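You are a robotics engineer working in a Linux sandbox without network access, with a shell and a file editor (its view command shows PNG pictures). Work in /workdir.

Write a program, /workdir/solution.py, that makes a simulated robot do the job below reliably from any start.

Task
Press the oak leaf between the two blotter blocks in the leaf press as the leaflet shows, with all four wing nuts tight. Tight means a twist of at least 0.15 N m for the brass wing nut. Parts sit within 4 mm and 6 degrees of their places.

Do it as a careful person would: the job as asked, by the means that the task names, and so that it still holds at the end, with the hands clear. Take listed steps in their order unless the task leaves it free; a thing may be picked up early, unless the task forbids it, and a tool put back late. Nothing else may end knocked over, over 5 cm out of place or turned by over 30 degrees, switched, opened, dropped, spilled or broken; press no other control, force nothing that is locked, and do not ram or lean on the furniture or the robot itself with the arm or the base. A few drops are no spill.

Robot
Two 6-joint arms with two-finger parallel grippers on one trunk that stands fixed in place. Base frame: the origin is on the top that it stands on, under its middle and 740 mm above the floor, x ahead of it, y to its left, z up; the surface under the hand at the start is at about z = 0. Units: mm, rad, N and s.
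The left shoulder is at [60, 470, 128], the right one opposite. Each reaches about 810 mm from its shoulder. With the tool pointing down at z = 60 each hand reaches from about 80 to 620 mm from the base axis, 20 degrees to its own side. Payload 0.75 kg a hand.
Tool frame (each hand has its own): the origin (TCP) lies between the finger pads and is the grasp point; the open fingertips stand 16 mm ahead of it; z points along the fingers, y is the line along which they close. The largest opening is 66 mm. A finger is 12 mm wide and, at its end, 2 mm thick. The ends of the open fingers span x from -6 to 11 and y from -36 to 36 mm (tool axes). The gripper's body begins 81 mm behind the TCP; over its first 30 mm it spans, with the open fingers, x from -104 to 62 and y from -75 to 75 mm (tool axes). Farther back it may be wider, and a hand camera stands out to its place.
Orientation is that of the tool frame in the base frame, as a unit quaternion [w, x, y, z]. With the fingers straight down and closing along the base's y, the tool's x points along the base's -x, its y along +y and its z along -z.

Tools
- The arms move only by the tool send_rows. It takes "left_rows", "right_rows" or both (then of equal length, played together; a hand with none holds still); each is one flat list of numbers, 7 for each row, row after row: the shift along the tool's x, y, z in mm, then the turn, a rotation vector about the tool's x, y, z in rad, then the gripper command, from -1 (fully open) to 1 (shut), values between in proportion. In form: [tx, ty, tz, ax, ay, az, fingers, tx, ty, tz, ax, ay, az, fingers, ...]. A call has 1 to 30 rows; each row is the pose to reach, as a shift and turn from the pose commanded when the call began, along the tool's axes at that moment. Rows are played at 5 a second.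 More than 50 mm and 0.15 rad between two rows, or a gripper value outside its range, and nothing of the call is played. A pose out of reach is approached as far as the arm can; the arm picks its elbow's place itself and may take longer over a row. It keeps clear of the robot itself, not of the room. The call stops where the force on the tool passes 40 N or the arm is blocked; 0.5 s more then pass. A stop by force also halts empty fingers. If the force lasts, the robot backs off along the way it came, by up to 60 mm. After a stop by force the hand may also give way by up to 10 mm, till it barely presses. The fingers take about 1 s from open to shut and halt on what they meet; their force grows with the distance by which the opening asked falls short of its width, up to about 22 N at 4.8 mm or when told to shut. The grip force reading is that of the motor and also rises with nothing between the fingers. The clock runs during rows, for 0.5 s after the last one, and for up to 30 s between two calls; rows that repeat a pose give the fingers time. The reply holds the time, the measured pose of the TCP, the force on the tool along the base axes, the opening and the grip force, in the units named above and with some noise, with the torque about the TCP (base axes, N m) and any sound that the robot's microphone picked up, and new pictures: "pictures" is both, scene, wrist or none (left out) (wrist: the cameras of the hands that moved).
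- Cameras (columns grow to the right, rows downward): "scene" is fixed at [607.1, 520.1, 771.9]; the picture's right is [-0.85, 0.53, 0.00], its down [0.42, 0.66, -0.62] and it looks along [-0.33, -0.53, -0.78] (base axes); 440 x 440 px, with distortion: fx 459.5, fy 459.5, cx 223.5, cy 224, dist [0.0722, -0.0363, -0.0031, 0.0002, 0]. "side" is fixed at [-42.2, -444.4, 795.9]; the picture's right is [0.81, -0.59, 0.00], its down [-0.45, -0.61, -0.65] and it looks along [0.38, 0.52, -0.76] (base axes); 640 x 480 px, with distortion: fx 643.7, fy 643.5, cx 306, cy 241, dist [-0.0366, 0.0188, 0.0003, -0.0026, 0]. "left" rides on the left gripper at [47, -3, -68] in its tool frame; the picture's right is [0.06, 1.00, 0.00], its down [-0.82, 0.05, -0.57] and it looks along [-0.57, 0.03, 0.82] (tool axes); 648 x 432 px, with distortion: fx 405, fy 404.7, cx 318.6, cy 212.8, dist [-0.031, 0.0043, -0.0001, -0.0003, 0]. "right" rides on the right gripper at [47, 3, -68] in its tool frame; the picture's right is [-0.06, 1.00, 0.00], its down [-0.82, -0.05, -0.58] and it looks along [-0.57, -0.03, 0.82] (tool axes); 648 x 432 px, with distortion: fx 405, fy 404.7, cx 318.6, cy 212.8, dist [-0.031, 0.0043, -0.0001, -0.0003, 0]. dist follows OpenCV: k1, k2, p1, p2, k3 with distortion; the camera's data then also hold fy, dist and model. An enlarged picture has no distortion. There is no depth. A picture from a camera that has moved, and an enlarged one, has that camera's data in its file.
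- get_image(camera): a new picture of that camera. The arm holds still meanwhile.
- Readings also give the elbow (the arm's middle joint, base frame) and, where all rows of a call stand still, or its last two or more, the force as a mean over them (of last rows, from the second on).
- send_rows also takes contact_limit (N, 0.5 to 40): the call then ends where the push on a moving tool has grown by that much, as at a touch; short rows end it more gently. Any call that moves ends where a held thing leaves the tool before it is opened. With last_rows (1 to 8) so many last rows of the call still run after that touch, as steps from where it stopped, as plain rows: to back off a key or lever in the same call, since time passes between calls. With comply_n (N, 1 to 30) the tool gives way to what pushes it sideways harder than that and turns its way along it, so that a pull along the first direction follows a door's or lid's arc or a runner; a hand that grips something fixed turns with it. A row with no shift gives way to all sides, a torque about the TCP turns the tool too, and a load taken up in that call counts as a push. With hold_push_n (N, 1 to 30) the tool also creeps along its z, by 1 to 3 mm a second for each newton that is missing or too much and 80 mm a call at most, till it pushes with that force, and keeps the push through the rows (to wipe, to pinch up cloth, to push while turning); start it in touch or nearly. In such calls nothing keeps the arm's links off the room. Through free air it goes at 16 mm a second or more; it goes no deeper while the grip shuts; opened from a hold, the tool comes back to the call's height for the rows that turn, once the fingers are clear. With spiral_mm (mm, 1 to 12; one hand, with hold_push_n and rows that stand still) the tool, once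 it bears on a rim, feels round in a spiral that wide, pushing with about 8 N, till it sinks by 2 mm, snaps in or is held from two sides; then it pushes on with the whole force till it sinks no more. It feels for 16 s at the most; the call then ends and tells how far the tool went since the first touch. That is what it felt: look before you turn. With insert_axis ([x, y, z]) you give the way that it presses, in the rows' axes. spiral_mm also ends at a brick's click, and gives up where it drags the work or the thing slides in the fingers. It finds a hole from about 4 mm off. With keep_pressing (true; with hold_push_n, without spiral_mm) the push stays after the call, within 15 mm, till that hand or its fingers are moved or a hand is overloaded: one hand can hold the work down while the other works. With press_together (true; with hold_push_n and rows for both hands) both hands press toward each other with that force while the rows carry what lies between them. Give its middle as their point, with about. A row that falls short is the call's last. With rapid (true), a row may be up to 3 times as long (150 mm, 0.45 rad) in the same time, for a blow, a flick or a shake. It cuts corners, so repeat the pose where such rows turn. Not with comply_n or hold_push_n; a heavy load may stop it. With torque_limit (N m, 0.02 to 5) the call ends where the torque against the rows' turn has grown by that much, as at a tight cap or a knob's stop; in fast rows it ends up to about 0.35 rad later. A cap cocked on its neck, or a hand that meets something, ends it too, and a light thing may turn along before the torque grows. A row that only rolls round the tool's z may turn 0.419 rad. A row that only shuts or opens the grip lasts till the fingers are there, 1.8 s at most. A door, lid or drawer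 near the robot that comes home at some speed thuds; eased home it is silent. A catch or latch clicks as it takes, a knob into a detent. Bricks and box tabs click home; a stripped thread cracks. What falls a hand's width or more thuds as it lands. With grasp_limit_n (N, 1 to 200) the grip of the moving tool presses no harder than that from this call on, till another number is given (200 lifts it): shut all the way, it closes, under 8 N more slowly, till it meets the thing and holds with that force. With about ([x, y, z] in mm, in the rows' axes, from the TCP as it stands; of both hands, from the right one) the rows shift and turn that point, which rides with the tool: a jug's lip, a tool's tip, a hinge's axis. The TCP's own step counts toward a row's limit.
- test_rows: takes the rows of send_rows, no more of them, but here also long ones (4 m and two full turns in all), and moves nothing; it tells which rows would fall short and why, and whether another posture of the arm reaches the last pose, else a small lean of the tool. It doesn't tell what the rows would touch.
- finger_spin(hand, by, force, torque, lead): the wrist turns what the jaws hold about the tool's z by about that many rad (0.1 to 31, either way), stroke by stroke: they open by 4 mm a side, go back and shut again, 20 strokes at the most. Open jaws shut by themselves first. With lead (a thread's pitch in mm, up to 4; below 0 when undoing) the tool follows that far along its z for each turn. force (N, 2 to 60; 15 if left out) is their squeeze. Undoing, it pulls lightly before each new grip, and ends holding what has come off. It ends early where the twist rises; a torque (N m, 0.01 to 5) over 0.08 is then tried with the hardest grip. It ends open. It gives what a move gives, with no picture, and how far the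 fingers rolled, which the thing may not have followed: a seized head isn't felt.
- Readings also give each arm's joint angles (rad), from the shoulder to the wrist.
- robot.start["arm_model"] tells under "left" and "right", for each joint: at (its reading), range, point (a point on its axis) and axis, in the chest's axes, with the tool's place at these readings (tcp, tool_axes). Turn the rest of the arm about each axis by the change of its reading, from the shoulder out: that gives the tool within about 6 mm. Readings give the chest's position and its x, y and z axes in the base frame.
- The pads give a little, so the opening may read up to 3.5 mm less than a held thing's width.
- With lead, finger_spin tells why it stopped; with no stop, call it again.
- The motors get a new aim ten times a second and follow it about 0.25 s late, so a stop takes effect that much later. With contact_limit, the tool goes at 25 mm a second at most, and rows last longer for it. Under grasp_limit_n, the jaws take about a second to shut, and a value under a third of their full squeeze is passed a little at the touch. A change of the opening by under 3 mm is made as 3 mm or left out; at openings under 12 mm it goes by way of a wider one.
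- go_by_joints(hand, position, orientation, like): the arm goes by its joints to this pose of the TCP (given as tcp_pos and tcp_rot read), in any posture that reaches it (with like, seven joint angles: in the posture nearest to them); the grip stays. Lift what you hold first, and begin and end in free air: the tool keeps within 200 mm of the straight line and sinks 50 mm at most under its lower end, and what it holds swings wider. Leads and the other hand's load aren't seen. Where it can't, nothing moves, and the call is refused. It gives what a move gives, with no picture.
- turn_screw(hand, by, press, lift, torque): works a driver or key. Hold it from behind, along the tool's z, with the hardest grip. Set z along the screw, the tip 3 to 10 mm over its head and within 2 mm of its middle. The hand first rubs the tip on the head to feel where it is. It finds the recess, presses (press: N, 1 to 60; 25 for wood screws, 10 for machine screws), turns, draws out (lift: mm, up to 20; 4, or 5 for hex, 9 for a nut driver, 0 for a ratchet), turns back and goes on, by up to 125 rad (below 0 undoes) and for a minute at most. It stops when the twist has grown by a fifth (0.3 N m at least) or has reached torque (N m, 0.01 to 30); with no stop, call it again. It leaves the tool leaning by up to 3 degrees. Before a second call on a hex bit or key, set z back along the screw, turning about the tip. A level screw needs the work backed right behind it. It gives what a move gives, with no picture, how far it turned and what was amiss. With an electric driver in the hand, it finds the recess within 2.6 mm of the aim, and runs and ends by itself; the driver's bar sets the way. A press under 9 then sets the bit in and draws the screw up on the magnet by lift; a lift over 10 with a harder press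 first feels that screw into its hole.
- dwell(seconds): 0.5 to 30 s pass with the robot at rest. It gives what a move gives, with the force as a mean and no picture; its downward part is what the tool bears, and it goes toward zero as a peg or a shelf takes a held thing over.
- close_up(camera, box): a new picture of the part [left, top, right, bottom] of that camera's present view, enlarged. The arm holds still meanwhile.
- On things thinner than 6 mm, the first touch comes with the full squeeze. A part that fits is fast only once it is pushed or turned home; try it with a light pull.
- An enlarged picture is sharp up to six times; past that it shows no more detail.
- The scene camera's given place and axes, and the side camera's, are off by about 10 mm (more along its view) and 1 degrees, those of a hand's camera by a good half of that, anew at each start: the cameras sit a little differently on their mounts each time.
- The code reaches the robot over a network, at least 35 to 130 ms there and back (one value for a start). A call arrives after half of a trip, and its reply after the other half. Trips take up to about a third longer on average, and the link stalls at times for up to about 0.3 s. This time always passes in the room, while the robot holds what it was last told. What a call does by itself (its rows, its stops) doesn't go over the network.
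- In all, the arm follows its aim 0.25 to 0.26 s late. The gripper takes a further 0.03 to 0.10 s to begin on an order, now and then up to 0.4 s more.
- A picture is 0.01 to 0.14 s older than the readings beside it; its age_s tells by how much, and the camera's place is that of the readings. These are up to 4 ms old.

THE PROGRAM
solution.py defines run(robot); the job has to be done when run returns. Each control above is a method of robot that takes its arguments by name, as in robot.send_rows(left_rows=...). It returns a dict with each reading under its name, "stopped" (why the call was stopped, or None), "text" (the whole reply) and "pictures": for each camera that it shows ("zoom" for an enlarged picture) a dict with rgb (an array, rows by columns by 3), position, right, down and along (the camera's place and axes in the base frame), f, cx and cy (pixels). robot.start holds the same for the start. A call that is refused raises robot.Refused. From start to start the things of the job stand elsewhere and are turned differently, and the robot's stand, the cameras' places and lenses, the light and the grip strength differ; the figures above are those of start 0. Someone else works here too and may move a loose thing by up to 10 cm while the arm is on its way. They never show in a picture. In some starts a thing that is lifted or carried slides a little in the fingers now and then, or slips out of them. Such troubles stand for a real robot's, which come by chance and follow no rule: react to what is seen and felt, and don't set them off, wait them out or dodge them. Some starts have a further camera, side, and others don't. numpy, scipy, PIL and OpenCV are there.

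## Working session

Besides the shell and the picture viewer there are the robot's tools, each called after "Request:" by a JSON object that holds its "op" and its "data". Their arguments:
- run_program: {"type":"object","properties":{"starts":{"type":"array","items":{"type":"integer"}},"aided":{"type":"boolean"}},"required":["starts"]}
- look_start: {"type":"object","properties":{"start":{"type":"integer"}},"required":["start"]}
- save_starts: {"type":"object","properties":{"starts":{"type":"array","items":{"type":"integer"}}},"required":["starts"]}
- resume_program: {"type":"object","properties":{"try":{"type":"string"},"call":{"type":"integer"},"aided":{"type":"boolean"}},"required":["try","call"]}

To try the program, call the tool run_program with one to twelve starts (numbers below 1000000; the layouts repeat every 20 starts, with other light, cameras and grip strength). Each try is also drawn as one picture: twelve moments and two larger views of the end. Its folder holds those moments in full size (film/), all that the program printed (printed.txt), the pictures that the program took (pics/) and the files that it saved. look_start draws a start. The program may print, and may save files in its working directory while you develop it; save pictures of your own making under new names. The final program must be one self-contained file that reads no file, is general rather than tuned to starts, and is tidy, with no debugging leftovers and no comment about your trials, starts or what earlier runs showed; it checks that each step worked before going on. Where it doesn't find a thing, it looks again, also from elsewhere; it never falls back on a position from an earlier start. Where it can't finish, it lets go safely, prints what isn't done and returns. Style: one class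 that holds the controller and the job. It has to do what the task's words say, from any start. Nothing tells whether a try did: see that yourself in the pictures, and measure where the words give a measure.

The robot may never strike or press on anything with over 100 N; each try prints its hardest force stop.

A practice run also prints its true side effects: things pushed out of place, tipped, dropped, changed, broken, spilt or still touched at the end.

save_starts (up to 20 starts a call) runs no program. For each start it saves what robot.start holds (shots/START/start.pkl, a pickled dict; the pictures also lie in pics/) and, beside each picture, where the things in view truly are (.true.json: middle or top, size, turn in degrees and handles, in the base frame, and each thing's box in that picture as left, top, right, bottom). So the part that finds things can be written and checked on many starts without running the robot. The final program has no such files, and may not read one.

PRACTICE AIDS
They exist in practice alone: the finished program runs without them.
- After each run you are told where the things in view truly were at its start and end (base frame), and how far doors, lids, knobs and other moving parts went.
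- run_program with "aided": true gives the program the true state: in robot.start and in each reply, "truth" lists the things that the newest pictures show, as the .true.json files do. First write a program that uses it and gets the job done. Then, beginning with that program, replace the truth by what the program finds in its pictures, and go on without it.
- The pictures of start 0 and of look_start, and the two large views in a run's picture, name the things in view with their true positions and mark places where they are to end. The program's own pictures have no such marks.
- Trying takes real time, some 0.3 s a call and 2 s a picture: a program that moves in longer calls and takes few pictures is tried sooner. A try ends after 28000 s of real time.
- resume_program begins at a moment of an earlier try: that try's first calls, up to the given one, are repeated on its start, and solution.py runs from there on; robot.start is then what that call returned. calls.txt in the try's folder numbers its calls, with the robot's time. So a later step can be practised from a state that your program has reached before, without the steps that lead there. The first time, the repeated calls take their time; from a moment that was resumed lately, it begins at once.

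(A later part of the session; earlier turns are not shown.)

```bash
cd /workdir && sed -n 1520,1820p solution.py
```

```text
            raise RuntimeError("a wing nut lies out of reach")
        return arm, grip, False

    def pick_nut(self, nut):
        """Pick up a nut after a close look. Tell with which arm, and whether it can go on a stud."""
        for looks in range(4):
            arm, grip, ready = self.plan_nut(nut)
            overs = [shift(z=z) @ nut.T @ grip.T for z in (32, 45, 60)]
            over = next((T for T in overs if self.room(T, OPEN) > 2), overs[-1])
            if looks and is_near(over, self.tool(arm), 12, .3):
                break
            self.travel(arm, over)
            self.set_gap(arm, OPEN)
            floor = apply(nut.T, NUT_POINTS)[:, 2].min()
            T = self.fit_nut(self.look(arm), np.r_[nut.T[:2, 3], floor + 8], floor)
            if T is None:
                self.missed.append(nut.T @ grip.T)
                raise RuntimeError("a wing nut is not where it was")
            nut.T = same_way(T, nut.T)
        self.missed.append(nut.T @ grip.T)
        self.take(arm, nut, grip)
        self.missed.pop()
        return arm, ready

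    def standing(self, nut, spot):
        """The ways to stand a nut at a spot: their cost, its pose when let go and its pose at rest."""
        rest = spot @ shift(z=BOSS_HEIGHT)
        onward = min(self.plan_pick(arm, rest, tip_grips(rest, [0]))[0] + 3 * (arm is self.right)
                     for arm in self.needed())
        tilts = [] if nut.grip.rough else np.radians([0, 10, -10, 20, -20])
        return [(onward + (tilt / .15)**2, shift(z=BOSS_RADIUS * abs(np.sin(tilt))) @ rest @ turn(x=tilt),
                 rest) for tilt in tilts]

    def lying(self, nut, spot):
        """Likewise, the way to put a nut down at a spot as it lay."""
        attitude = pose(rotation=nut.T[:3, :3])
        rest = spot @ shift(z=-apply(attitude, NUT_POINTS)[:, 2].min()) @ attitude
        onward = min(self.plan_pick(self.nearest(rest[:3, 3]), rest, tip_grips(rest))[0], 20)
        outward = abs((inv(self.top()) @ spot)[:2, 3] / [105, 55]).max()
        return [(onward + 12 * outward, shift(z=2) @ rest, rest)]

    def plan_put(self, arm, nut):
        """The best pose in which to let the held nut go on the top plate, and its pose at rest."""
        for ways in (self.standing, self.lying):
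            plans = []
            for (x, y), yaw in product(STAGES, np.arange(0, 2 * np.pi, np.pi / 12)):
                spot = self.top() @ level(x, y, 0, yaw)
                room = min(norm(spot[:2, 3] - top[:2]) - radius for top, radius in self.posts())
                for cost, goal, rest in ways(nut, spot) if room > 20 else []:
                    T = goal @ inv(nut.held)
                    cost += 30 / room + strain(arm, T)[1] + strain(arm, shift(z=30) @ T)[1]
                    if cost < np.inf and self.room(T, nut.grip.opening) > 1:
                        plans.append((cost, goal, rest))
            if plans:
                return min(plans, key=lambda plan: plan[0])[1:]
        raise RuntimeError("there is no room for a wing nut on the top plate")

    def stage_nut(self, arm, nut):
        """Put the nut in the hand on the top plate, wings up if the grip allows it."""
        if not nut.grip.rough:
            self.inspect(arm)
        goal, rest = self.plan_put(arm, nut)
        self.travel(arm, shift(z=25) @ goal @ inv(nut.held))
        if not nut.grip.rough:
            self.inspect(arm)
        self.approach(arm, goal @ inv(nut.held), 1)
        self.release(arm, 40)
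        self.loose.append(make_nut(rest))

    def add_nut(self):
        """Take the next nut a step further: put it on the top plate, or start it on a stud."""
        nut = max(self.loose,
                  key=lambda nut: 3 * (nut.T[2, 3] > BASE_TOP) + tilt_of(nut.T) - 2 * self.misses(nut))
        self.loose = [other for other in self.loose if other is not nut]
        self.fallen.insert(0, nut.T[:3, 3])
        arm, ready = self.pick_nut(nut)
        self.fallen.pop(0)
        (self.start_nut if ready else self.stage_nut)(arm, nut)

    # ---------------------------------------------------------------------- nuts on studs

    def upright(self, arm, point, roll):
        """The tool's pose straight down at a point, with the last joint at this angle."""
        T = shift(*point) @ DOWN
        return T @ turn(z=roll - strain(arm, T)[0][5])

    def over_stud(self, arm, tip, height):
        """The tool's pose with the held nut's foot this high over a stud, wound back for turning."""
        foot = apply(arm.load.held, [0, 0, -BOSS_HEIGHT])
        return self.upright(arm, tip + [0, 0, height], -2.6) @ shift(*-foot)

    def locate_stud(self, arm, stud):
        """Measure the tip of a stud from two places beside each other, with a nut in the hand."""
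        over, views = self.over_stud(arm, self.tip(stud), 32), []
        for T in (over @ shift(x=-25), over):
            self.travel(arm, T)
            views.append(self.inspect(arm))
            self.refit_press(views[-1], 15)
        guess = shift(*self.tip(stud))
        found = best(fit(views, stud_model, guess, [3, 3, .25, .001, .001, .001], (10, 8, 6, 4, 3, 3),
                         shift(x, y) @ guess) for x, y in product((-3, 0, 3), repeat=2))
        if found.share < .55:
            raise RuntimeError("the press is not where it was")
        return found.T[:3, 3]

    def start_nut(self, arm, nut):
        """Set the nut in the hand on a stud and give it its first turn."""
        stud = max((stud for stud in range(4) if stud not in self.mounted and self.arm_for(stud) is arm),
                   key=lambda stud: self.reach(arm, self.tip(stud)))
        self.inspect(arm)
        for push, slack in ((2, 1.1), (2.5, 1.3), (3, 2), (3.5, 5), (4, 5)):
            tip = self.locate_stud(arm, stud)
            if tilt_of(nut.held @ DOWN) > .14:
                raise RuntimeError("a wing nut sits askew in the fingers")
            seat = shift(*STUDS[stud, :2], STUD_HEIGHT + BOSS_HEIGHT - 2.5)
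            self.mounted[stud], self.turned[stud] = seat, 0
            self.sink(arm, self.over_stud(arm, tip, 0), 5, push)
            self.turn_on(arm, stud, .3)  # this lets a nut drop in that has caught on the stud's rim
            aside, above = self.seating(arm, tip)
            if aside < 2.4 and aside + above < slack and self.turn_on(arm, stud, FIRST_TURN - .3):
                aside, above = self.seating(arm, tip)
                if aside < 4.5 and above < -.5:
                    self.mounted[stud] = seat @ turn(z=yaw_of(inv(self.base) @ self.tool(arm) @ nut.held))
                    self.release(arm, 25)
                    return
            self.roll(arm, -2.9 - arm.q[5])
            del self.mounted[stud]
            if not self.holds(arm, 4):
                raise RuntimeError("a wing nut has slipped")
            self.lift(arm, 25)
        raise RuntimeError("a wing nut does not go on its stud")

    def seating(self, arm, tip):
        """How far the held nut's foot is beside and above a stud's tip, provided it shows upright."""
        try:
            self.inspect(arm)
        except RuntimeError:
            return np.inf, np.inf
        foot = self.tool(arm) @ arm.load.held @ shift(z=-BOSS_HEIGHT)
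        return norm(foot[:2, 3] - tip[:2]) if tilt_of(foot) < .17 else np.inf, foot[2, 3] - tip[2]

    def turn_on(self, arm, stud, angle):
        """Turn the nut in the hand, which bears on a stud, and tell whether it turned freely."""
        before = arm.q[5]
        stopped = self.roll(arm, angle, .3, torque_limit=.2)
        self.turned[stud] += arm.q[5] - before
        return not stopped

    def is_down(self, stud):
        """Whether the nut on a stud was last seen down at the top plate."""
        return (self.base @ self.mounted[stud])[2, 3] - BOSS_HEIGHT < self.top()[2, 3] + 3.7

    def sight_nut(self, arm, stud):
        """Measure the nut on a stud, which also tells where the press has slid to."""
        view, guess = self.look(arm), self.base @ self.mounted[stud]
        poses = [guess @ turn(z=yaw) for yaw in np.arange(-9, 9) * np.pi / 18]
        found = best(fit([view], nut_model, T, [3, 3, 3, .03, .03, .3], (10, 6, 4, 3, 3))
                     for _, T in solid_candidates(view, nut_model, guess[:3, 3], poses, 8, 3))
        if found.share < .6 or tilt_of(found.T) > .1:
            return False
        self.base = shift(*found.T[:2, 3] - guess[:2, 3]) @ self.base
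        self.mounted[stud] = levelled(inv(self.base) @ found.T)
        self.turned[stud] -= yaw_of(inv(guess) @ found.T)
        return True

    def spanner(self, arm, stud):
        """The tool's pose with a finger behind each wing of the nut on a stud, with room to turn it."""
        T = self.base @ self.mounted[stud]
        poses = [grasp(T[:3, 3], yaw_of(T) + yaw - .3, 0, -1.2, 1) for yaw in (0, np.pi)]
        return min(poses, key=lambda T: abs(strain(arm, T)[0][5] + 1.2))

    def visit(self, stud):
        """Bring an open hand down around the nut on a stud, and tell which arm it is."""
        arm = self.arm_for(stud)
        for attempt in range(2):
            if attempt:
                self.find_press(arm)
            self.travel(arm, shift(z=22) @ self.spanner(arm, stud))
            self.set_gap(arm, 48)
            if self.sight_nut(arm, stud):
                self.move(arm, shift(z=22) @ self.spanner(arm, stud))
                self.approach(arm, self.spanner(arm, stud), .6)
                if self.sight_nut(arm, stud):
                    return arm
                self.lift(arm, 30)
        del self.mounted[stud]
        raise RuntimeError("a wing nut is not on its stud")

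    def feel_round(self, arm, angle):
        """Roll on in small steps, by this angle at most, and tell whether the twist rose to its goal."""
        twists = [0]
        while angle > 0 and np.mean(twists[-2:]) < TWIST:
            step = np.clip((TWIST + .05 - twists[-1]) / 4, .025, .1)
            stopped, angle = self.roll(arm, step), angle - step
            twists.append(arm.twist)
            if stopped or arm.gap < 19.2 or (max(twists) > .25 and max(twists[-2:]) < .1):
                raise RuntimeError("the fingers slipped off a wing nut")
        return np.mean(twists[-2:]) >= TWIST

    def stroke(self, arm, stud, angle, feeling):
        """Push a nut's wings round with the fingers' edges, and tell whether the nut resisted."""
        goal = self.spanner(arm, stud)
        if not is_near(goal, self.tool(arm), [1.8, 1.8, 6], .1):
            self.approach(arm, goal, .6)
        self.settle(arm, goal, 2.6)
        self.set_gap(arm, 20)
        if arm.gap > 22:
            raise RuntimeError("the fingers caught on a wing nut")
        before, angle = arm.q[5], min(angle + BACKLASH, 2.7 - arm.q[5])
        resisted = self.feel_round(arm, angle) if feeling else self.roll(arm, angle, .3, torque_limit=.15)
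        angle = max(arm.q[5] - before - BACKLASH, 0)
        self.turned[stud] += angle
        self.mounted[stud] = shift(z=-PITCH * angle / (2 * np.pi)) @ self.mounted[stud] @ turn(z=-angle)
        self.roll(arm, -BACKLASH)
        self.set_gap(arm, 48)
        if not feeling:
            self.roll(arm, strain(arm, self.spanner(arm, stud))[0][5] - arm.q[5] - arm.offset[5])
        if not self.sight_nut(arm, stud):
            raise RuntimeError("a wing nut is not where it was")
        return resisted

    def run_down(self, stud):
        """Turn a nut down until it is just above the top plate, which a single nut would tip."""
        arm, resisted = self.visit(stud), False
        for _ in range(14):
            if not resisted and self.turned[stud] < RUN_DOWN - .3:
                resisted = self.stroke(arm, stud, RUN_DOWN - self.turned[stud], False)
        self.lift(arm, 30)
        self.turned[stud] = RUN_DOWN
        if not resisted and not self.is_down(stud):
            self.loose.append(make_nut(self.base @ self.mounted.pop(stud)))
            self.turned[stud] = 0
            print("A wing nut has not taken the thread.")

    def tighten(self):
        """Turn the next nut, crosswise, a little further. If it gave way, the others are due again."""
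        stud, self.rota = self.rota[0], self.rota[1:] + self.rota[:1]
        tight, self.tight = self.tight - {stud}, set()
        arm = self.visit(stud)
        before = self.turned[stud]
        resisted = self.stroke(arm, stud, 1.6, True)
        self.lift(arm, 30)
        if resisted and self.is_down(stud):
            self.tight = {stud} | (tight if self.turned[stud] - before < .25 else set())

    # ---------------------------------------------------------------------------- the job

    def next_step(self):
        """The step that is due, with its arguments, or None when the job is done."""
        if not self.calibrated:
            return self.survey,
        if any(part.home is None for part in self.parts):
            return self.take_stock,
        if self.pull() is not None:
            return self.draw_near,
        if not self.closed():
            return self.add_part, self.parts[len(self.stack)]
        for stud in self.mounted:
            if self.turned[stud] < RUN_DOWN - 3:
                return self.run_down, stud
        if len(self.mounted) < 4:
            return (self.add_nut if self.loose else self.find_nuts),
        if len(self.tight) < 4:
            return self.tighten,
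        return None

    def undone(self):
        """What is left of the job, in words."""
        left = [f"the {part.name} is not in the press" for part in self.parts[len(self.stack):]]
        return left + [f"{4 - len(self.tight)} wing nuts are not tight"] * (len(self.tight) < 4)

    def run(self):
        """Do the steps in their order. After a step that did not work, recover and try again."""
        in_a_row = 0
        for _ in range(120):
            try:
                if in_a_row:
                    self.recover()
                step = self.next_step()
                if step is None:
                    break
                step[0](*step[1:])
                in_a_row = 0
            except (RuntimeError, ValueError, self.robot.Refused) as trouble:
                print("Trying again:", trouble)
                in_a_row, self.doubt = in_a_row + 1, True
                if in_a_row > 7:
                    break
        for _ in range(2):
            with suppress(RuntimeError, self.robot.Refused):
                self.withdraw()
        print("Not done: " + "; ".join(self.undone()) if self.undone() else "The leaf is pressed.")


def run(robot):
    LeafPress(robot).run()
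```

Request:
{"op": "run_program", "data": {"starts": [412,413,414,415,416,417,418,419,420,421,422,423]}}

```text
start 412: the program ran to its end; ended at 2001 s after 1382 calls; force stops 0; side effects: none; picture: runs/083_start412/film.png
truly, at the start (base frame, mm): leaf press base middle [323.0, -81.0, 40.0], turned 179.0 degrees; blotter block middle [259.0, 176.0, 26.0], turned -90.0 degrees; blotter block middle [439.0, 177.0, 26.0], turned -90.0 degrees; orange oak leaf middle [349.0, 181.0, 22.0], turned -90.0 degrees; press top plate middle [283.0, -299.0, 43.0], turned -90.0 degrees; brass wing nut middle [388.0, -258.0, 20.0], turned -90.0 degrees; brass wing nut middle [458.0, -258.0, 20.0], turned -90.0 degrees; brass wing nut middle [374.0, -317.0, 16.0], turned -37.0 degrees; brass wing nut middle [459.0, -338.0, 20.0], turned -90.0 degrees; striped runner middle [391.0, 430.0, 15.0], its own corners [[391.0, 405.0, 1.0], [244.0, 478.0, 25.0], [261.0, 347.0, 1.0], [548.0, 398.0, 1.0]], 25% lying open; press parts board middle [356.0, -59.0, 11.0], turned -90.0 degrees; leaf press leaflet middle [619.0, -39.0, 133.0], turned -92.0 degrees
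truly, at the end (base frame, mm): leaf press base middle [324.0, -79.0, 40.0], turned 178.0 degrees; blotter block middle [323.0, -81.0, 44.0], turned 178.0 degrees; blotter block middle [323.0, -79.0, 33.0], turned -1.0 degrees; orange oak leaf middle [329.0, -80.0, 39.0], turned 178.0 degrees; press top plate middle [324.0, -79.0, 72.0], turned 178.0 degrees; brass wing nut middle [236.0, -37.0, 73.0], turned 89.0 degrees; brass wing nut middle [414.0, -44.0, 73.0], turned 71.0 degrees; brass wing nut middle [233.0, -115.0, 73.0], turned 105.0 degrees; brass wing nut middle [411.0, -122.0, 73.0], turned 85.0 degrees; striped runner middle [391.0, 430.0, 15.0], its own corners [[391.0, 405.0, 1.0], [244.0, 478.0, 25.0], [261.0, 347.0, 1.0], [548.0, 398.0, 1.0]], 25% lying open; press parts board middle [356.0, -58.0, 11.0], turned -90.0 degrees
Trying again: the leaf does not sit in its place
Trying again: the left arm was stopped: stopped in row 14 (left hand): the held thing left the tool; the commanded pose is now the measured one
Trying again: the left arm was stopped: stopped in row 3 (left hand): the held thing left the tool; the commanded pose is now the measured one
Trying again: the fingers missed the wing nut
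Trying again: the fingers slipped off a wing nut
The leaf is pressed.

start 413: the program ran to its end; ended at 1663 s after 1265 calls; force stops 0; side effects: none; picture: runs/083_start413/film.png
truly, at the start (base frame, mm): leaf press base middle [327.0, 60.0, 40.0], turned 93.0 degrees; blotter block middle [267.0, 263.0, 26.0], turned -91.0 degrees; blotter block middle [447.0, 261.0, 26.0], turned -91.0 degrees; orange oak leaf middle [357.0, 267.0, 22.0], turned -91.0 degrees; press top plate middle [281.0, -212.0, 43.0], turned -91.0 degrees; brass wing nut middle [387.0, -173.0, 20.0], turned -91.0 degrees; brass wing nut middle [457.0, -174.0, 20.0], turned -91.0 degrees; brass wing nut middle [393.0, -263.0, 16.0], turned 106.0 degrees; brass wing nut middle [456.0, -254.0, 20.0], turned -91.0 degrees; press parts board middle [359.0, 27.0, 11.0], turned -91.0 degrees; leaf press leaflet middle [619.0, -64.0, 133.0], turned -90.0 degrees
truly, at the end (base frame, mm): leaf press base middle [329.0, 61.0, 40.0], turned 90.0 degrees; blotter block middle [329.0, 62.0, 33.0], turned -90.0 degrees; blotter block middle [329.0, 62.0, 44.0], turned -90.0 degrees; orange oak leaf middle [329.0, 66.0, 39.0], turned -90.0 degrees; press top plate middle [330.0, 60.0, 72.0], turned -90.0 degrees; brass wing nut middle [290.0, 150.0, 73.0], turned 160.0 degrees; brass wing nut middle [367.0, -28.0, 73.0], turned 55.0 degrees; brass wing nut middle [368.0, 150.0, 73.0], turned 127.0 degrees; brass wing nut middle [289.0, -28.0, 73.0], turned 98.0 degrees; striped runner middle [391.0, 530.0, 15.0], its own corners [[391.0, 505.0, 1.0], [244.0, 578.0, 25.0], [261.0, 447.0, 1.0], [548.0, 498.0, 1.0]], 25% lying open; press parts board middle [359.0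, 28.0, 11.0], turned -91.0 degrees
The leaf is pressed.

start 414: the program ran to its end; ended at 1771 s after 1235 calls; force stops 0; side effects: none; picture: runs/083_start414/film.png
truly, at the start (base frame, mm): leaf press base middle [295.0, 74.0, 40.0], turned 14.0 degrees; blotter block middle [263.0, 282.0, 26.0], turned -90.0 degrees; blotter block middle [443.0, 282.0, 26.0], turned -90.0 degrees; orange oak leaf middle [353.0, 287.0, 22.0], turned -90.0 degrees; press top plate middle [284.0, -193.0, 43.0], turned -90.0 degrees; brass wing nut middle [389.0, -153.0, 20.0], turned -90.0 degrees; brass wing nut middle [459.0, -153.0, 20.0], turned -90.0 degrees; brass wing nut middle [381.0, -222.0, 16.0], turned -79.0 degrees; brass wing nut middle [444.0, -219.0, 16.0], turned -172.0 degrees; press parts board middle [358.0, 47.0, 11.0], turned -90.0 degrees; leaf press leaflet middle [623.0, 29.0, 133.0], turned -91.0 degrees
truly, at the end (base frame, mm): leaf press base middle [296.0, 73.0, 40.0], turned 13.0 degrees; blotter block middle [296.0, 73.0, 33.0], turned 13.0 degrees; blotter block middle [295.0, 74.0, 44.0], turned 12.0 degrees; orange oak leaf middle [292.0, 73.0, 39.0], turned 12.0 degrees; press top plate middle [296.0, 73.0, 72.0], turned -167.0 degrees; brass wing nut middle [201.0, 92.0, 73.0], turned -45.0 degrees; brass wing nut middle [218.0, 16.0, 73.0], turned 105.0 degrees; brass wing nut middle [392.0, 55.0, 73.0], turned -21.0 degrees; brass wing nut middle [375.0, 131.0, 73.0], turned 152.0 degrees; striped runner middle [391.0, 530.0, 15.0], its own corners [[391.0, 505.0, 1.0], [244.0, 578.0, 25.0], [261.0, 447.0, 1.0], [548.0, 498.0, 1.0]], 25% lying open; press parts board middle [358.0, 47.0, 11.0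], turned -90.0 degrees
The leaf is pressed.

start 415: the program ran to its end; ended at 1890 s after 1427 calls; force stops 0; side effects: none; picture: runs/083_start415/film.png
truly, at the start (base frame, mm): leaf press base middle [347.0, 24.0, 40.0], turned -11.0 degrees; blotter block middle [261.0, 298.0, 26.0], turned -90.0 degrees; blotter block middle [441.0, 296.0, 26.0], turned -90.0 degrees; orange oak leaf middle [352.0, 302.0, 22.0], turned -90.0 degrees; press top plate middle [278.0, -177.0, 43.0], turned -90.0 degrees; brass wing nut middle [366.0, -133.0, 16.0], turned -11.0 degrees; brass wing nut middle [454.0, -139.0, 20.0], turned -90.0 degrees; brass wing nut middle [383.0, -218.0, 20.0], turned -90.0 degrees; brass wing nut middle [453.0, -219.0, 20.0], turned -90.0 degrees; press parts board middle [355.0, 62.0, 11.0], turned -90.0 degrees; leaf press leaflet middle [620.0, 100.0, 133.0], turned -89.0 degrees
truly, at the end (base frame, mm): leaf press base middle [319.0, 27.0, 40.0], turned -12.0 degrees; blotter block middle [318.0, 27.0, 33.0], turned -12.0 degrees; blotter block middle [318.0, 27.0, 44.0], turned -12.0 degrees; orange oak leaf middle [314.0, 27.0, 39.0], turned -12.0 degrees; press top plate middle [321.0, 27.0, 72.0], turned -12.0 degrees; brass wing nut middle [414.0, 46.0, 73.0], turned 157.0 degrees; brass wing nut middle [398.0, -30.0, 73.0], turned 72.0 degrees; brass wing nut middle [224.0, 7.0, 73.0], turned 86.0 degrees; brass wing nut middle [240.0, 83.0, 73.0], turned 149.0 degrees; striped runner middle [391.0, 529.0, 15.0], its own corners [[391.0, 505.0, 1.0], [244.0, 578.0, 25.0], [261.0, 447.0, 1.0], [548.0, 497.0, 1.0]], 25% lying open; press parts board middle [355.0, 62.0, 11.0], turned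 -90.0 degrees; leaf press leaflet middle [620.0, 100.0, 133.0], turned -89.0 degrees
Trying again: the fingers slipped off a wing nut
Trying again: the fingers slipped off a wing nut
The leaf is pressed.

start 416: the program ran to its end; ended at 1914 s after 1351 calls; force stops 0; side effects: none; picture: runs/083_start416/film.png
truly, at the start (base frame, mm): leaf press base middle [335.0, 11.0, 40.0], turned -9.0 degrees; blotter block middle [257.0, 278.0, 26.0], turned -89.0 degrees; blotter block middle [437.0, 280.0, 26.0], turned -89.0 degrees; orange oak leaf middle [347.0, 284.0, 22.0], turned -89.0 degrees; press top plate middle [284.0, -197.0, 43.0], turned -89.0 degrees; brass wing nut middle [388.0, -156.0, 20.0], turned -89.0 degrees; brass wing nut middle [458.0, -155.0, 20.0], turned -89.0 degrees; brass wing nut middle [367.0, -221.0, 16.0], turned 36.0 degrees; brass wing nut middle [459.0, -235.0, 20.0], turned -89.0 degrees; press parts board middle [356.0, 44.0, 11.0], turned -89.0 degrees; leaf press leaflet middle [625.0, 35.0, 133.0], turned -90.0 degrees
truly, at the end (base frame, mm): leaf press base middle [326.0, 19.0, 40.0], turned -12.0 degrees; blotter block middle [325.0, 19.0, 33.0], turned -13.0 degrees; blotter block middle [324.0, 19.0, 44.0], turned -13.0 degrees; orange oak leaf middle [320.0, 19.0, 39.0], turned -13.0 degrees; press top plate middle [326.0, 19.0, 72.0], turned -13.0 degrees; brass wing nut middle [405.0, -38.0, 73.0], turned 73.0 degrees; brass wing nut middle [231.0, 0.0, 73.0], turned 89.0 degrees; brass wing nut middle [421.0, 38.0, 73.0], turned 151.0 degrees; brass wing nut middle [247.0, 76.0, 73.0], turned -43.0 degrees; striped runner middle [391.0, 530.0, 15.0], its own corners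 [[391.0, 505.0, 1.0], [244.0, 578.0, 25.0], [261.0, 447.0, 1.0], [548.0, 498.0, 1.0]], 25% lying open; press parts board middle [356.0, 44.0, 11.0], turned -89.0 degrees
The leaf is pressed.

start 417: the program ran to its end; ended at 1794 s after 1261 calls; force stops 0; side effects: none; picture: runs/083_start417/film.png
truly, at the start (base frame, mm): leaf press base middle [320.0, 14.0, 40.0], turned -176.0 degrees; blotter block middle [257.0, 270.0, 26.0], turned -90.0 degrees; blotter block middle [437.0, 270.0, 26.0], turned -90.0 degrees; orange oak leaf middle [347.0, 275.0, 22.0], turned -90.0 degrees; press top plate middle [279.0, -205.0, 43.0], turned -90.0 degrees; brass wing nut middle [384.0, -165.0, 20.0], turned -90.0 degrees; brass wing nut middle [454.0, -165.0, 20.0], turned -90.0 degrees; brass wing nut middle [385.0, -245.0, 20.0], turned -90.0 degrees; brass wing nut middle [455.0, -245.0, 20.0], turned -90.0 degrees; press parts board middle [353.0, 35.0, 11.0], turned -90.0 degrees; leaf press leaflet middle [612.0, 10.0, 133.0], turned -89.0 degrees
truly, at the end (base frame, mm): leaf press base middle [311.0, 1.0, 40.0], turned -175.0 degrees; blotter block middle [310.0, 1.0, 33.0], turned 5.0 degrees; blotter block middle [310.0, 2.0, 44.0], turned 5.0 degrees; orange oak leaf middle [306.0, 1.0, 39.0], turned 5.0 degrees; press top plate middle [311.0, 2.0, 72.0], turned -175.0 degrees; brass wing nut middle [226.0, -46.0, 73.0], turned 68.0 degrees; brass wing nut middle [219.0, 32.0, 73.0], turned 69.0 degrees; brass wing nut middle [396.0, 47.0, 73.0], turned -90.0 degrees; brass wing nut middle [403.0, -31.0, 73.0], turned 101.0 degrees; striped runner middle [391.0, 529.0, 15.0], its own corners [[391.0, 505.0,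 1.0], [244.0, 578.0, 25.0], [261.0, 447.0, 1.0], [548.0, 497.0, 1.0]], 25% lying open; press parts board middle [353.0, 35.0, 11.0], turned -90.0 degrees
The leaf is pressed.

start 418: the program ran to its end; ended at 1621 s after 1233 calls; force stops 0; side effects: none; picture: runs/083_start418/film.png
truly, at the start (base frame, mm): leaf press base middle [251.0, 48.0, 40.0], turned 66.0 degrees; blotter block middle [210.0, 254.0, 26.0], turned -89.0 degrees; blotter block middle [390.0, 258.0, 26.0], turned -89.0 degrees; orange oak leaf middle [300.0, 261.0, 22.0], turned -89.0 degrees; press top plate middle [239.0, -220.0, 43.0], turned -89.0 degrees; brass wing nut middle [343.0, -178.0, 20.0], turned -89.0 degrees; brass wing nut middle [413.0, -177.0, 20.0], turned -89.0 degrees; brass wing nut middle [345.0, -258.0, 20.0], turned -89.0 degrees; brass wing nut middle [415.0, -257.0, 20.0], turned -89.0 degrees; press parts board middle [310.0, 21.0, 11.0], turned -89.0 degrees; leaf press leaflet middle [575.0, -15.0, 133.0], turned -90.0 degrees; striped runner middle [341.0, 479.0, 15.0], its own corners [[341.0, 455.0, 1.0], [194.0, 528.0, 25.0], [211.0, 397.0, 1.0], [498.0, 447.0, 1.0]], 25% lying open
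truly, at the end (base frame, mm): leaf press base middle [251.0, 51.0, 40.0], turned 64.0 degrees; blotter block middle [251.0, 50.0, 33.0], turned -117.0 degrees; blotter block middle [253.0, 52.0, 44.0], turned -116.0 degrees; orange oak leaf middle [254.0, 56.0, 39.0], turned -117.0 degrees; press top plate middle [252.0, 50.0, 72.0], turned -116.0 degrees; brass wing nut middle [177.0, -12.0, 73.0], turned 113.0 degrees; brass wing nut middle [247.0, -46.0, 73.0], turned 70.0 degrees; brass wing nut middle [326.0, 113.0, 73.0], turned 128.0 degrees; brass wing nut middle [256.0, 148.0, 73.0], turned 159.0 degrees; striped runner middle [341.0, 479.0, 15.0], its own corners [[341.0, 455.0, 1.0], [194.0, 528.0, 25.0], [211.0, 397.0, 1.0], [498.0, 447.0, 1.0]], 25% lying open; press parts board middle [310.0, 22.0, 11.0], turned -89.0 degrees
The leaf is pressed.

start 419: the program ran to its end; ended at 1945 s after 1436 calls; force stops 0; side effects: none; picture: runs/083_start419/film.png
truly, at the start (base frame, mm): leaf press base middle [251.0, 67.0, 40.0], turned 104.0 degrees; blotter block middle [212.0, 284.0, 26.0], turned -91.0 degrees; blotter block middle [392.0, 280.0, 26.0], turned -91.0 degrees; orange oak leaf middle [302.0, 287.0, 22.0], turned -91.0 degrees; press top plate middle [221.0, -191.0, 43.0], turned -91.0 degrees; brass wing nut middle [327.0, -154.0, 20.0], turned -91.0 degrees; brass wing nut middle [397.0, -155.0, 20.0], turned -91.0 degrees; brass wing nut middle [312.0, -249.0, 16.0], turned -128.0 degrees; brass wing nut middle [392.0, -263.0, 16.0], turned -113.0 degrees; press parts board middle [302.0, 47.0, 11.0], turned -91.0 degrees; leaf press leaflet middle [575.0, 35.0, 133.0], turned -90.0 degrees;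 striped runner middle [341.0, 530.0, 15.0], its own corners [[341.0, 505.0, 1.0], [194.0, 578.0, 25.0], [211.0, 447.0, 1.0], [498.0, 498.0, 1.0]], 25% lying open
truly, at the end (base frame, mm): leaf press base middle [250.0, 68.0, 40.0], turned 101.0 degrees; blotter block middle [250.0, 68.0, 44.0], turned -78.0 degrees; blotter block middle [247.0, 69.0, 33.0], turned -78.0 degrees; orange oak leaf middle [248.0, 72.0, 39.0], turned -78.0 degrees; press top plate middle [251.0, 68.0, 72.0], turned -79.0 degrees; brass wing nut middle [305.0, -12.0, 73.0], turned 62.0 degrees; brass wing nut middle [194.0, 147.0, 73.0], turned 147.0 degrees; brass wing nut middle [270.0, 163.0, 73.0], turned -58.0 degrees; brass wing nut middle [229.0, -27.0, 73.0], turned 101.0 degrees; striped runner middle [341.0, 530.0, 15.0], its own corners [[341.0, 505.0, 1.0], [194.0, 578.0, 25.0], [211.0, 447.0, 1.0], [498.0, 498.0, 1.0]], 25% lying open; press parts board middle [302.0, 47.0, 11.0], turned -91.0 degrees; leaf press leaflet middle [575.0, 35.0, 133.0], turned -90.0 degrees
Trying again: the left arm was stopped: stopped in row 14 (left hand): the held thing left the tool; the commanded pose is now the measured one
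Trying again: the wing nut has slipped
The leaf is pressed.

start 420: the program ran to its end; ended at 1679 s after 1294 calls; force stops 0; side effects: none; picture: runs/083_start420/film.png
truly, at the start (base frame, mm): leaf press base middle [333.0, 8.0, 40.0], turned 13.0 degrees; blotter block middle [268.0, 281.0, 26.0], turned -91.0 degrees; blotter block middle [448.0, 279.0, 26.0], turned -91.0 degrees; orange oak leaf middle [358.0, 285.0, 22.0], turned -91.0 degrees; press top plate middle [282.0, -194.0, 43.0], turned -91.0 degrees; brass wing nut middle [388.0, -155.0, 20.0], turned -91.0 degrees; brass wing nut middle [458.0, -156.0, 20.0], turned -91.0 degrees; brass wing nut middle [387.0, -235.0, 20.0], turned -91.0 degrees; brass wing nut middle [457.0, -236.0, 20.0], turned -91.0 degrees; press parts board middle [360.0, 45.0, 11.0], turned -91.0 degrees; leaf press leaflet middle [618.0, 46.0, 133.0], turned -90.0 degrees
truly, at the end (base frame, mm): leaf press base middle [301.0, -12.0, 40.0], turned 3.0 degrees; blotter block middle [301.0, -12.0, 33.0], turned 3.0 degrees; blotter block middle [301.0, -14.0, 44.0], turned 3.0 degrees; orange oak leaf middle [306.0, -13.0, 39.0], turned -177.0 degrees; press top plate middle [302.0, -13.0, 72.0], turned -177.0 degrees; brass wing nut middle [210.0, 22.0, 73.0], turned 107.0 degrees; brass wing nut middle [392.0, -46.0, 73.0], turned 55.0 degrees; brass wing nut middle [388.0, 32.0, 73.0], turned 164.0 degrees; brass wing nut middle [215.0, -56.0, 73.0], turned 75.0 degrees; striped runner middle [391.0, 529.0, 15.0], its own corners [[391.0, 505.0, 1.0], [244.0, 578.0, 25.0], [261.0, 447.0, 1.0], [548.0, 497.0, 1.0]], 25% lying open; press parts board middle [360.0, 45.0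, 11.0], turned -91.0 degrees
The leaf is pressed.

start 421: the program ran to its end; ended at 1753 s after 1302 calls; force stops 0; side effects: none; picture: runs/083_start421/film.png
truly, at the start (base frame, mm): leaf press base middle [247.0, 94.0, 40.0], turned -55.0 degrees; blotter block middle [217.0, 313.0, 26.0], turned -91.0 degrees; blotter block middle [397.0, 310.0, 26.0], turned -91.0 degrees; orange oak leaf middle [307.0, 317.0, 22.0], turned -91.0 degrees; press top plate middle [230.0, -162.0, 43.0], turned -91.0 degrees; brass wing nut middle [335.0, -124.0, 20.0], turned -91.0 degrees; brass wing nut middle [405.0, -125.0, 20.0], turned -91.0 degrees; brass wing nut middle [334.0, -204.0, 20.0], turned -91.0 degrees; brass wing nut middle [404.0, -205.0, 20.0], turned -91.0 degrees; press parts board middle [309.0, 77.0, 11.0], turned -91.0 degrees; leaf press leaflet middle [575.0, 35.0, 133.0], turned -90.0 degrees; striped runner middle [341.0, 529.0, 15.0], its own corners [[341.0, 505.0, 1.0], [194.0, 578.0, 25.0], [211.0, 447.0, 1.0], [498.0, 497.0, 1.0]], 25% lying open
truly, at the end (base frame, mm): leaf press base middle [249.0, 97.0, 40.0], turned -56.0 degrees; blotter block middle [249.0, 98.0, 33.0], turned -56.0 degrees; blotter block middle [249.0, 99.0, 44.0], turned -56.0 degrees; orange oak leaf middle [247.0, 102.0, 39.0], turned -56.0 degrees; press top plate middle [250.0, 98.0, 72.0], turned -56.0 degrees; brass wing nut middle [331.0, 45.0, 73.0], turned 150.0 degrees; brass wing nut middle [232.0, 193.0, 73.0], turned 152.0 degrees; brass wing nut middle [167.0, 149.0, 73.0], turned 138.0 degrees; brass wing nut middle [267.0, 2.0, 73.0], turned 87.0 degrees; striped runner middle [341.0, 529.0, 15.0], its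 own corners [[341.0, 505.0, 1.0], [194.0, 578.0, 25.0], [211.0, 447.0, 1.0], [498.0, 497.0, 1.0]], 25% lying open; press parts board middle [309.0, 77.0, 11.0], turned -91.0 degrees; leaf press leaflet middle [575.0, 35.0, 133.0], turned -90.0 degrees
The leaf is pressed.

start 422: the program ran to its end; ended at 1603 s after 1151 calls; force stops 0; side effects: none; picture: runs/083_start422/film.png
truly, at the start (base frame, mm): leaf press base middle [250.0, 85.0, 40.0], turned -7.0 degrees; blotter block middle [215.0, 254.0, 26.0], turned -90.0 degrees; blotter block middle [395.0, 255.0, 26.0], turned -90.0 degrees; orange oak leaf middle [305.0, 260.0, 22.0], turned -90.0 degrees; press top plate middle [237.0, -220.0, 43.0], turned -90.0 degrees; brass wing nut middle [342.0, -180.0, 20.0], turned -90.0 degrees; brass wing nut middle [390.0, -185.0, 16.0], turned 26.0 degrees; brass wing nut middle [354.0, -243.0, 16.0], turned 94.0 degrees; brass wing nut middle [413.0, -260.0, 20.0], turned -90.0 degrees; press parts board middle [311.0, 20.0, 11.0], turned -90.0 degrees; leaf press leaflet middle [569.0, -44.0, 133.0], turned -89.0 degrees
truly, at the end (base frame, mm): leaf press base middle [252.0, 86.0, 40.0], turned -7.0 degrees; blotter block middle [251.0, 86.0, 44.0], turned -8.0 degrees; blotter block middle [252.0, 86.0, 33.0], turned -8.0 degrees; orange oak leaf middle [248.0, 86.0, 39.0], turned -8.0 degrees; press top plate middle [252.0, 86.0, 72.0], turned -8.0 degrees; brass wing nut middle [169.0, 136.0, 73.0], turned 145.0 degrees; brass wing nut middle [345.0, 113.0, 73.0], turned 166.0 degrees; brass wing nut middle [335.0, 36.0, 73.0], turned -32.0 degrees; brass wing nut middle [159.0, 59.0, 73.0], turned 106.0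 degrees; striped runner middle [341.0, 479.0, 15.0], its own corners [[341.0, 455.0, 1.0], [194.0, 528.0, 25.0], [211.0, 397.0, 1.0], [498.0, 447.0, 1.0]], 25% lying open; press parts board middle [311.0, 20.0, 11.0], turned -90.0 degrees; leaf press leaflet middle [569.0, -44.0, 133.0], turned -89.0 degrees
Trying again: the right arm was stopped: stopped in row 1 (right hand): the held thing left the tool; the commanded pose is now the measured one
The leaf is pressed.

start 423: the program ran to its end; ended at 1766 s after 1283 calls; force stops 0; side effects: none; picture: runs/083_start423/film.png
truly, at the start (base frame, mm): leaf press base middle [298.0, 115.0, 40.0], turned -29.0 degrees; blotter block middle [260.0, 320.0, 26.0], turned -90.0 degrees; blotter block middle [440.0, 320.0, 26.0], turned -90.0 degrees; orange oak leaf middle [350.0, 325.0, 22.0], turned -90.0 degrees; press top plate middle [280.0, -155.0, 43.0], turned -90.0 degrees; brass wing nut middle [385.0, -115.0, 20.0], turned -90.0 degrees; brass wing nut middle [455.0, -115.0, 20.0], turned -90.0 degrees; brass wing nut middle [395.0, -191.0, 16.0], turned -108.0 degrees; brass wing nut middle [455.0, -195.0, 20.0], turned -90.0 degrees; press parts board middle [355.0, 85.0, 11.0], turned -90.0 degrees; leaf press leaflet middle [619.0, 59.0, 133.0], turned -91.0 degrees
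truly, at the end (base frame, mm): leaf press base middle [300.0, 118.0, 40.0], turned -30.0 degrees; blotter block middle [299.0, 118.0, 33.0], turned -30.0 degrees; blotter block middle [301.0, 120.0, 44.0], turned -29.0 degrees; orange oak leaf middle [297.0, 122.0, 39.0], turned -30.0 degrees; press top plate middle [301.0, 119.0, 72.0], turned 151.0 degrees; brass wing nut middle [242.0, 196.0, 73.0], turned 164.0 degrees; brass wing nut middle [204.0, 128.0, 73.0], turned -44.0 degrees; brass wing nut middle [359.0, 40.0, 73.0], turned -30.0 degrees; brass wing nut middle [397.0, 108.0, 73.0], turned -11.0 degrees; striped runner middle [391.0, 580.0, 15.0], its own corners [[391.0, 555.0, 1.0], [244.0, 628.0, 25.0], [261.0, 497.0, 1.0], [548.0, 548.0, 1.0]], 25% lying open; press parts board middle [355.0, 85.0, 11.0], turned -90.0 degrees
Trying again: the left arm was stopped: stopped in row 15 (left hand): the held thing left the tool; the commanded pose is now the measured one
The leaf is pressed.
```

View /workdir/runs/083_start419/film.png

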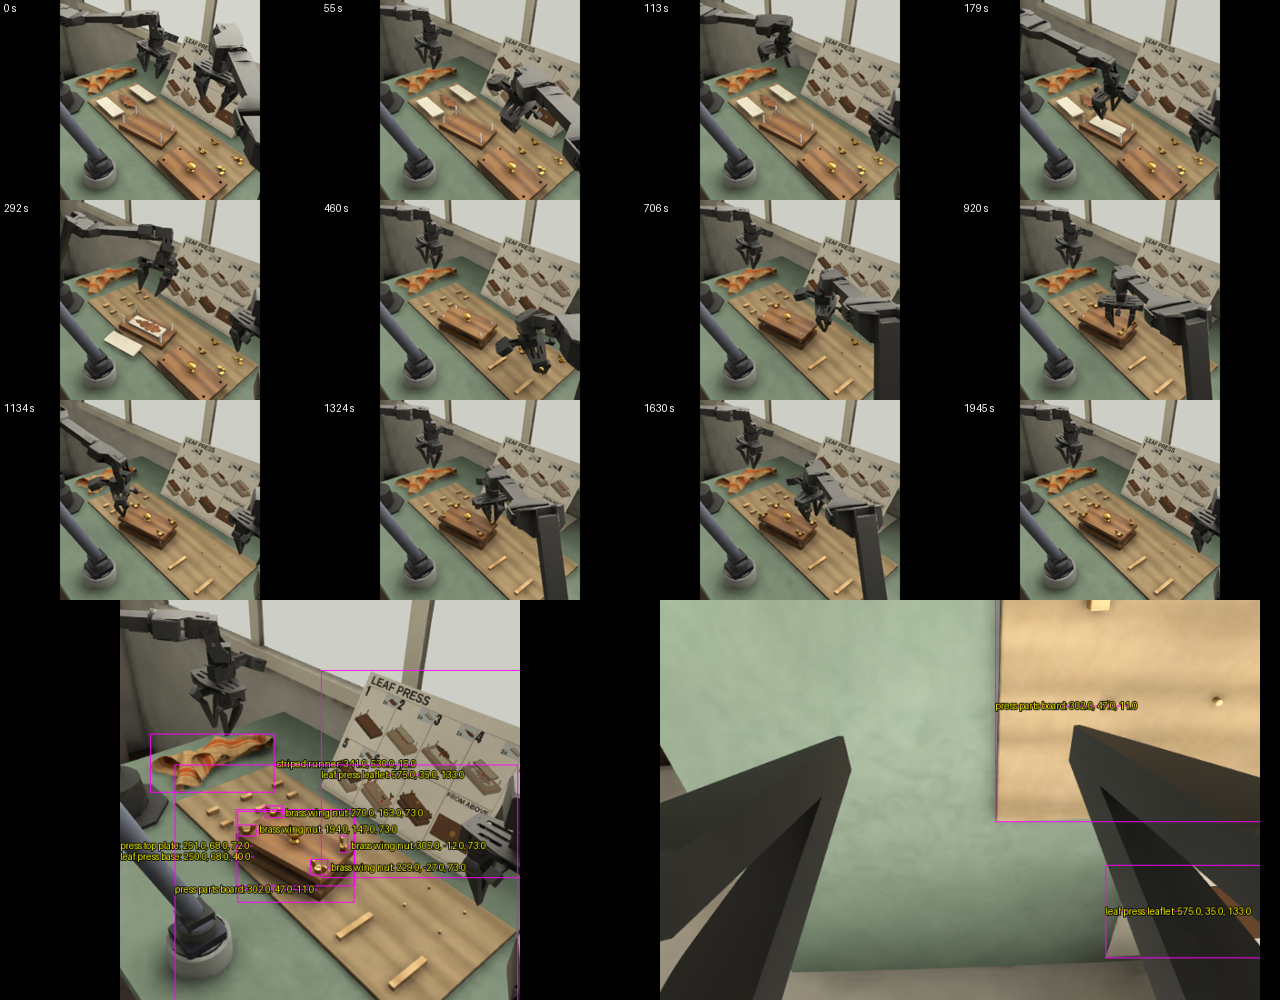

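```bash
cd /workdir && ls runs/083_start419 && md5sum solution.py bak/083/solution.py
```

```text
calls.txt
film
film.png
pics
printed.txt
solution.py
18fc7e11016dfe10e526d9c679485830  solution.py
18fc7e11016dfe10e526d9c679485830  bak/083/solution.py
```

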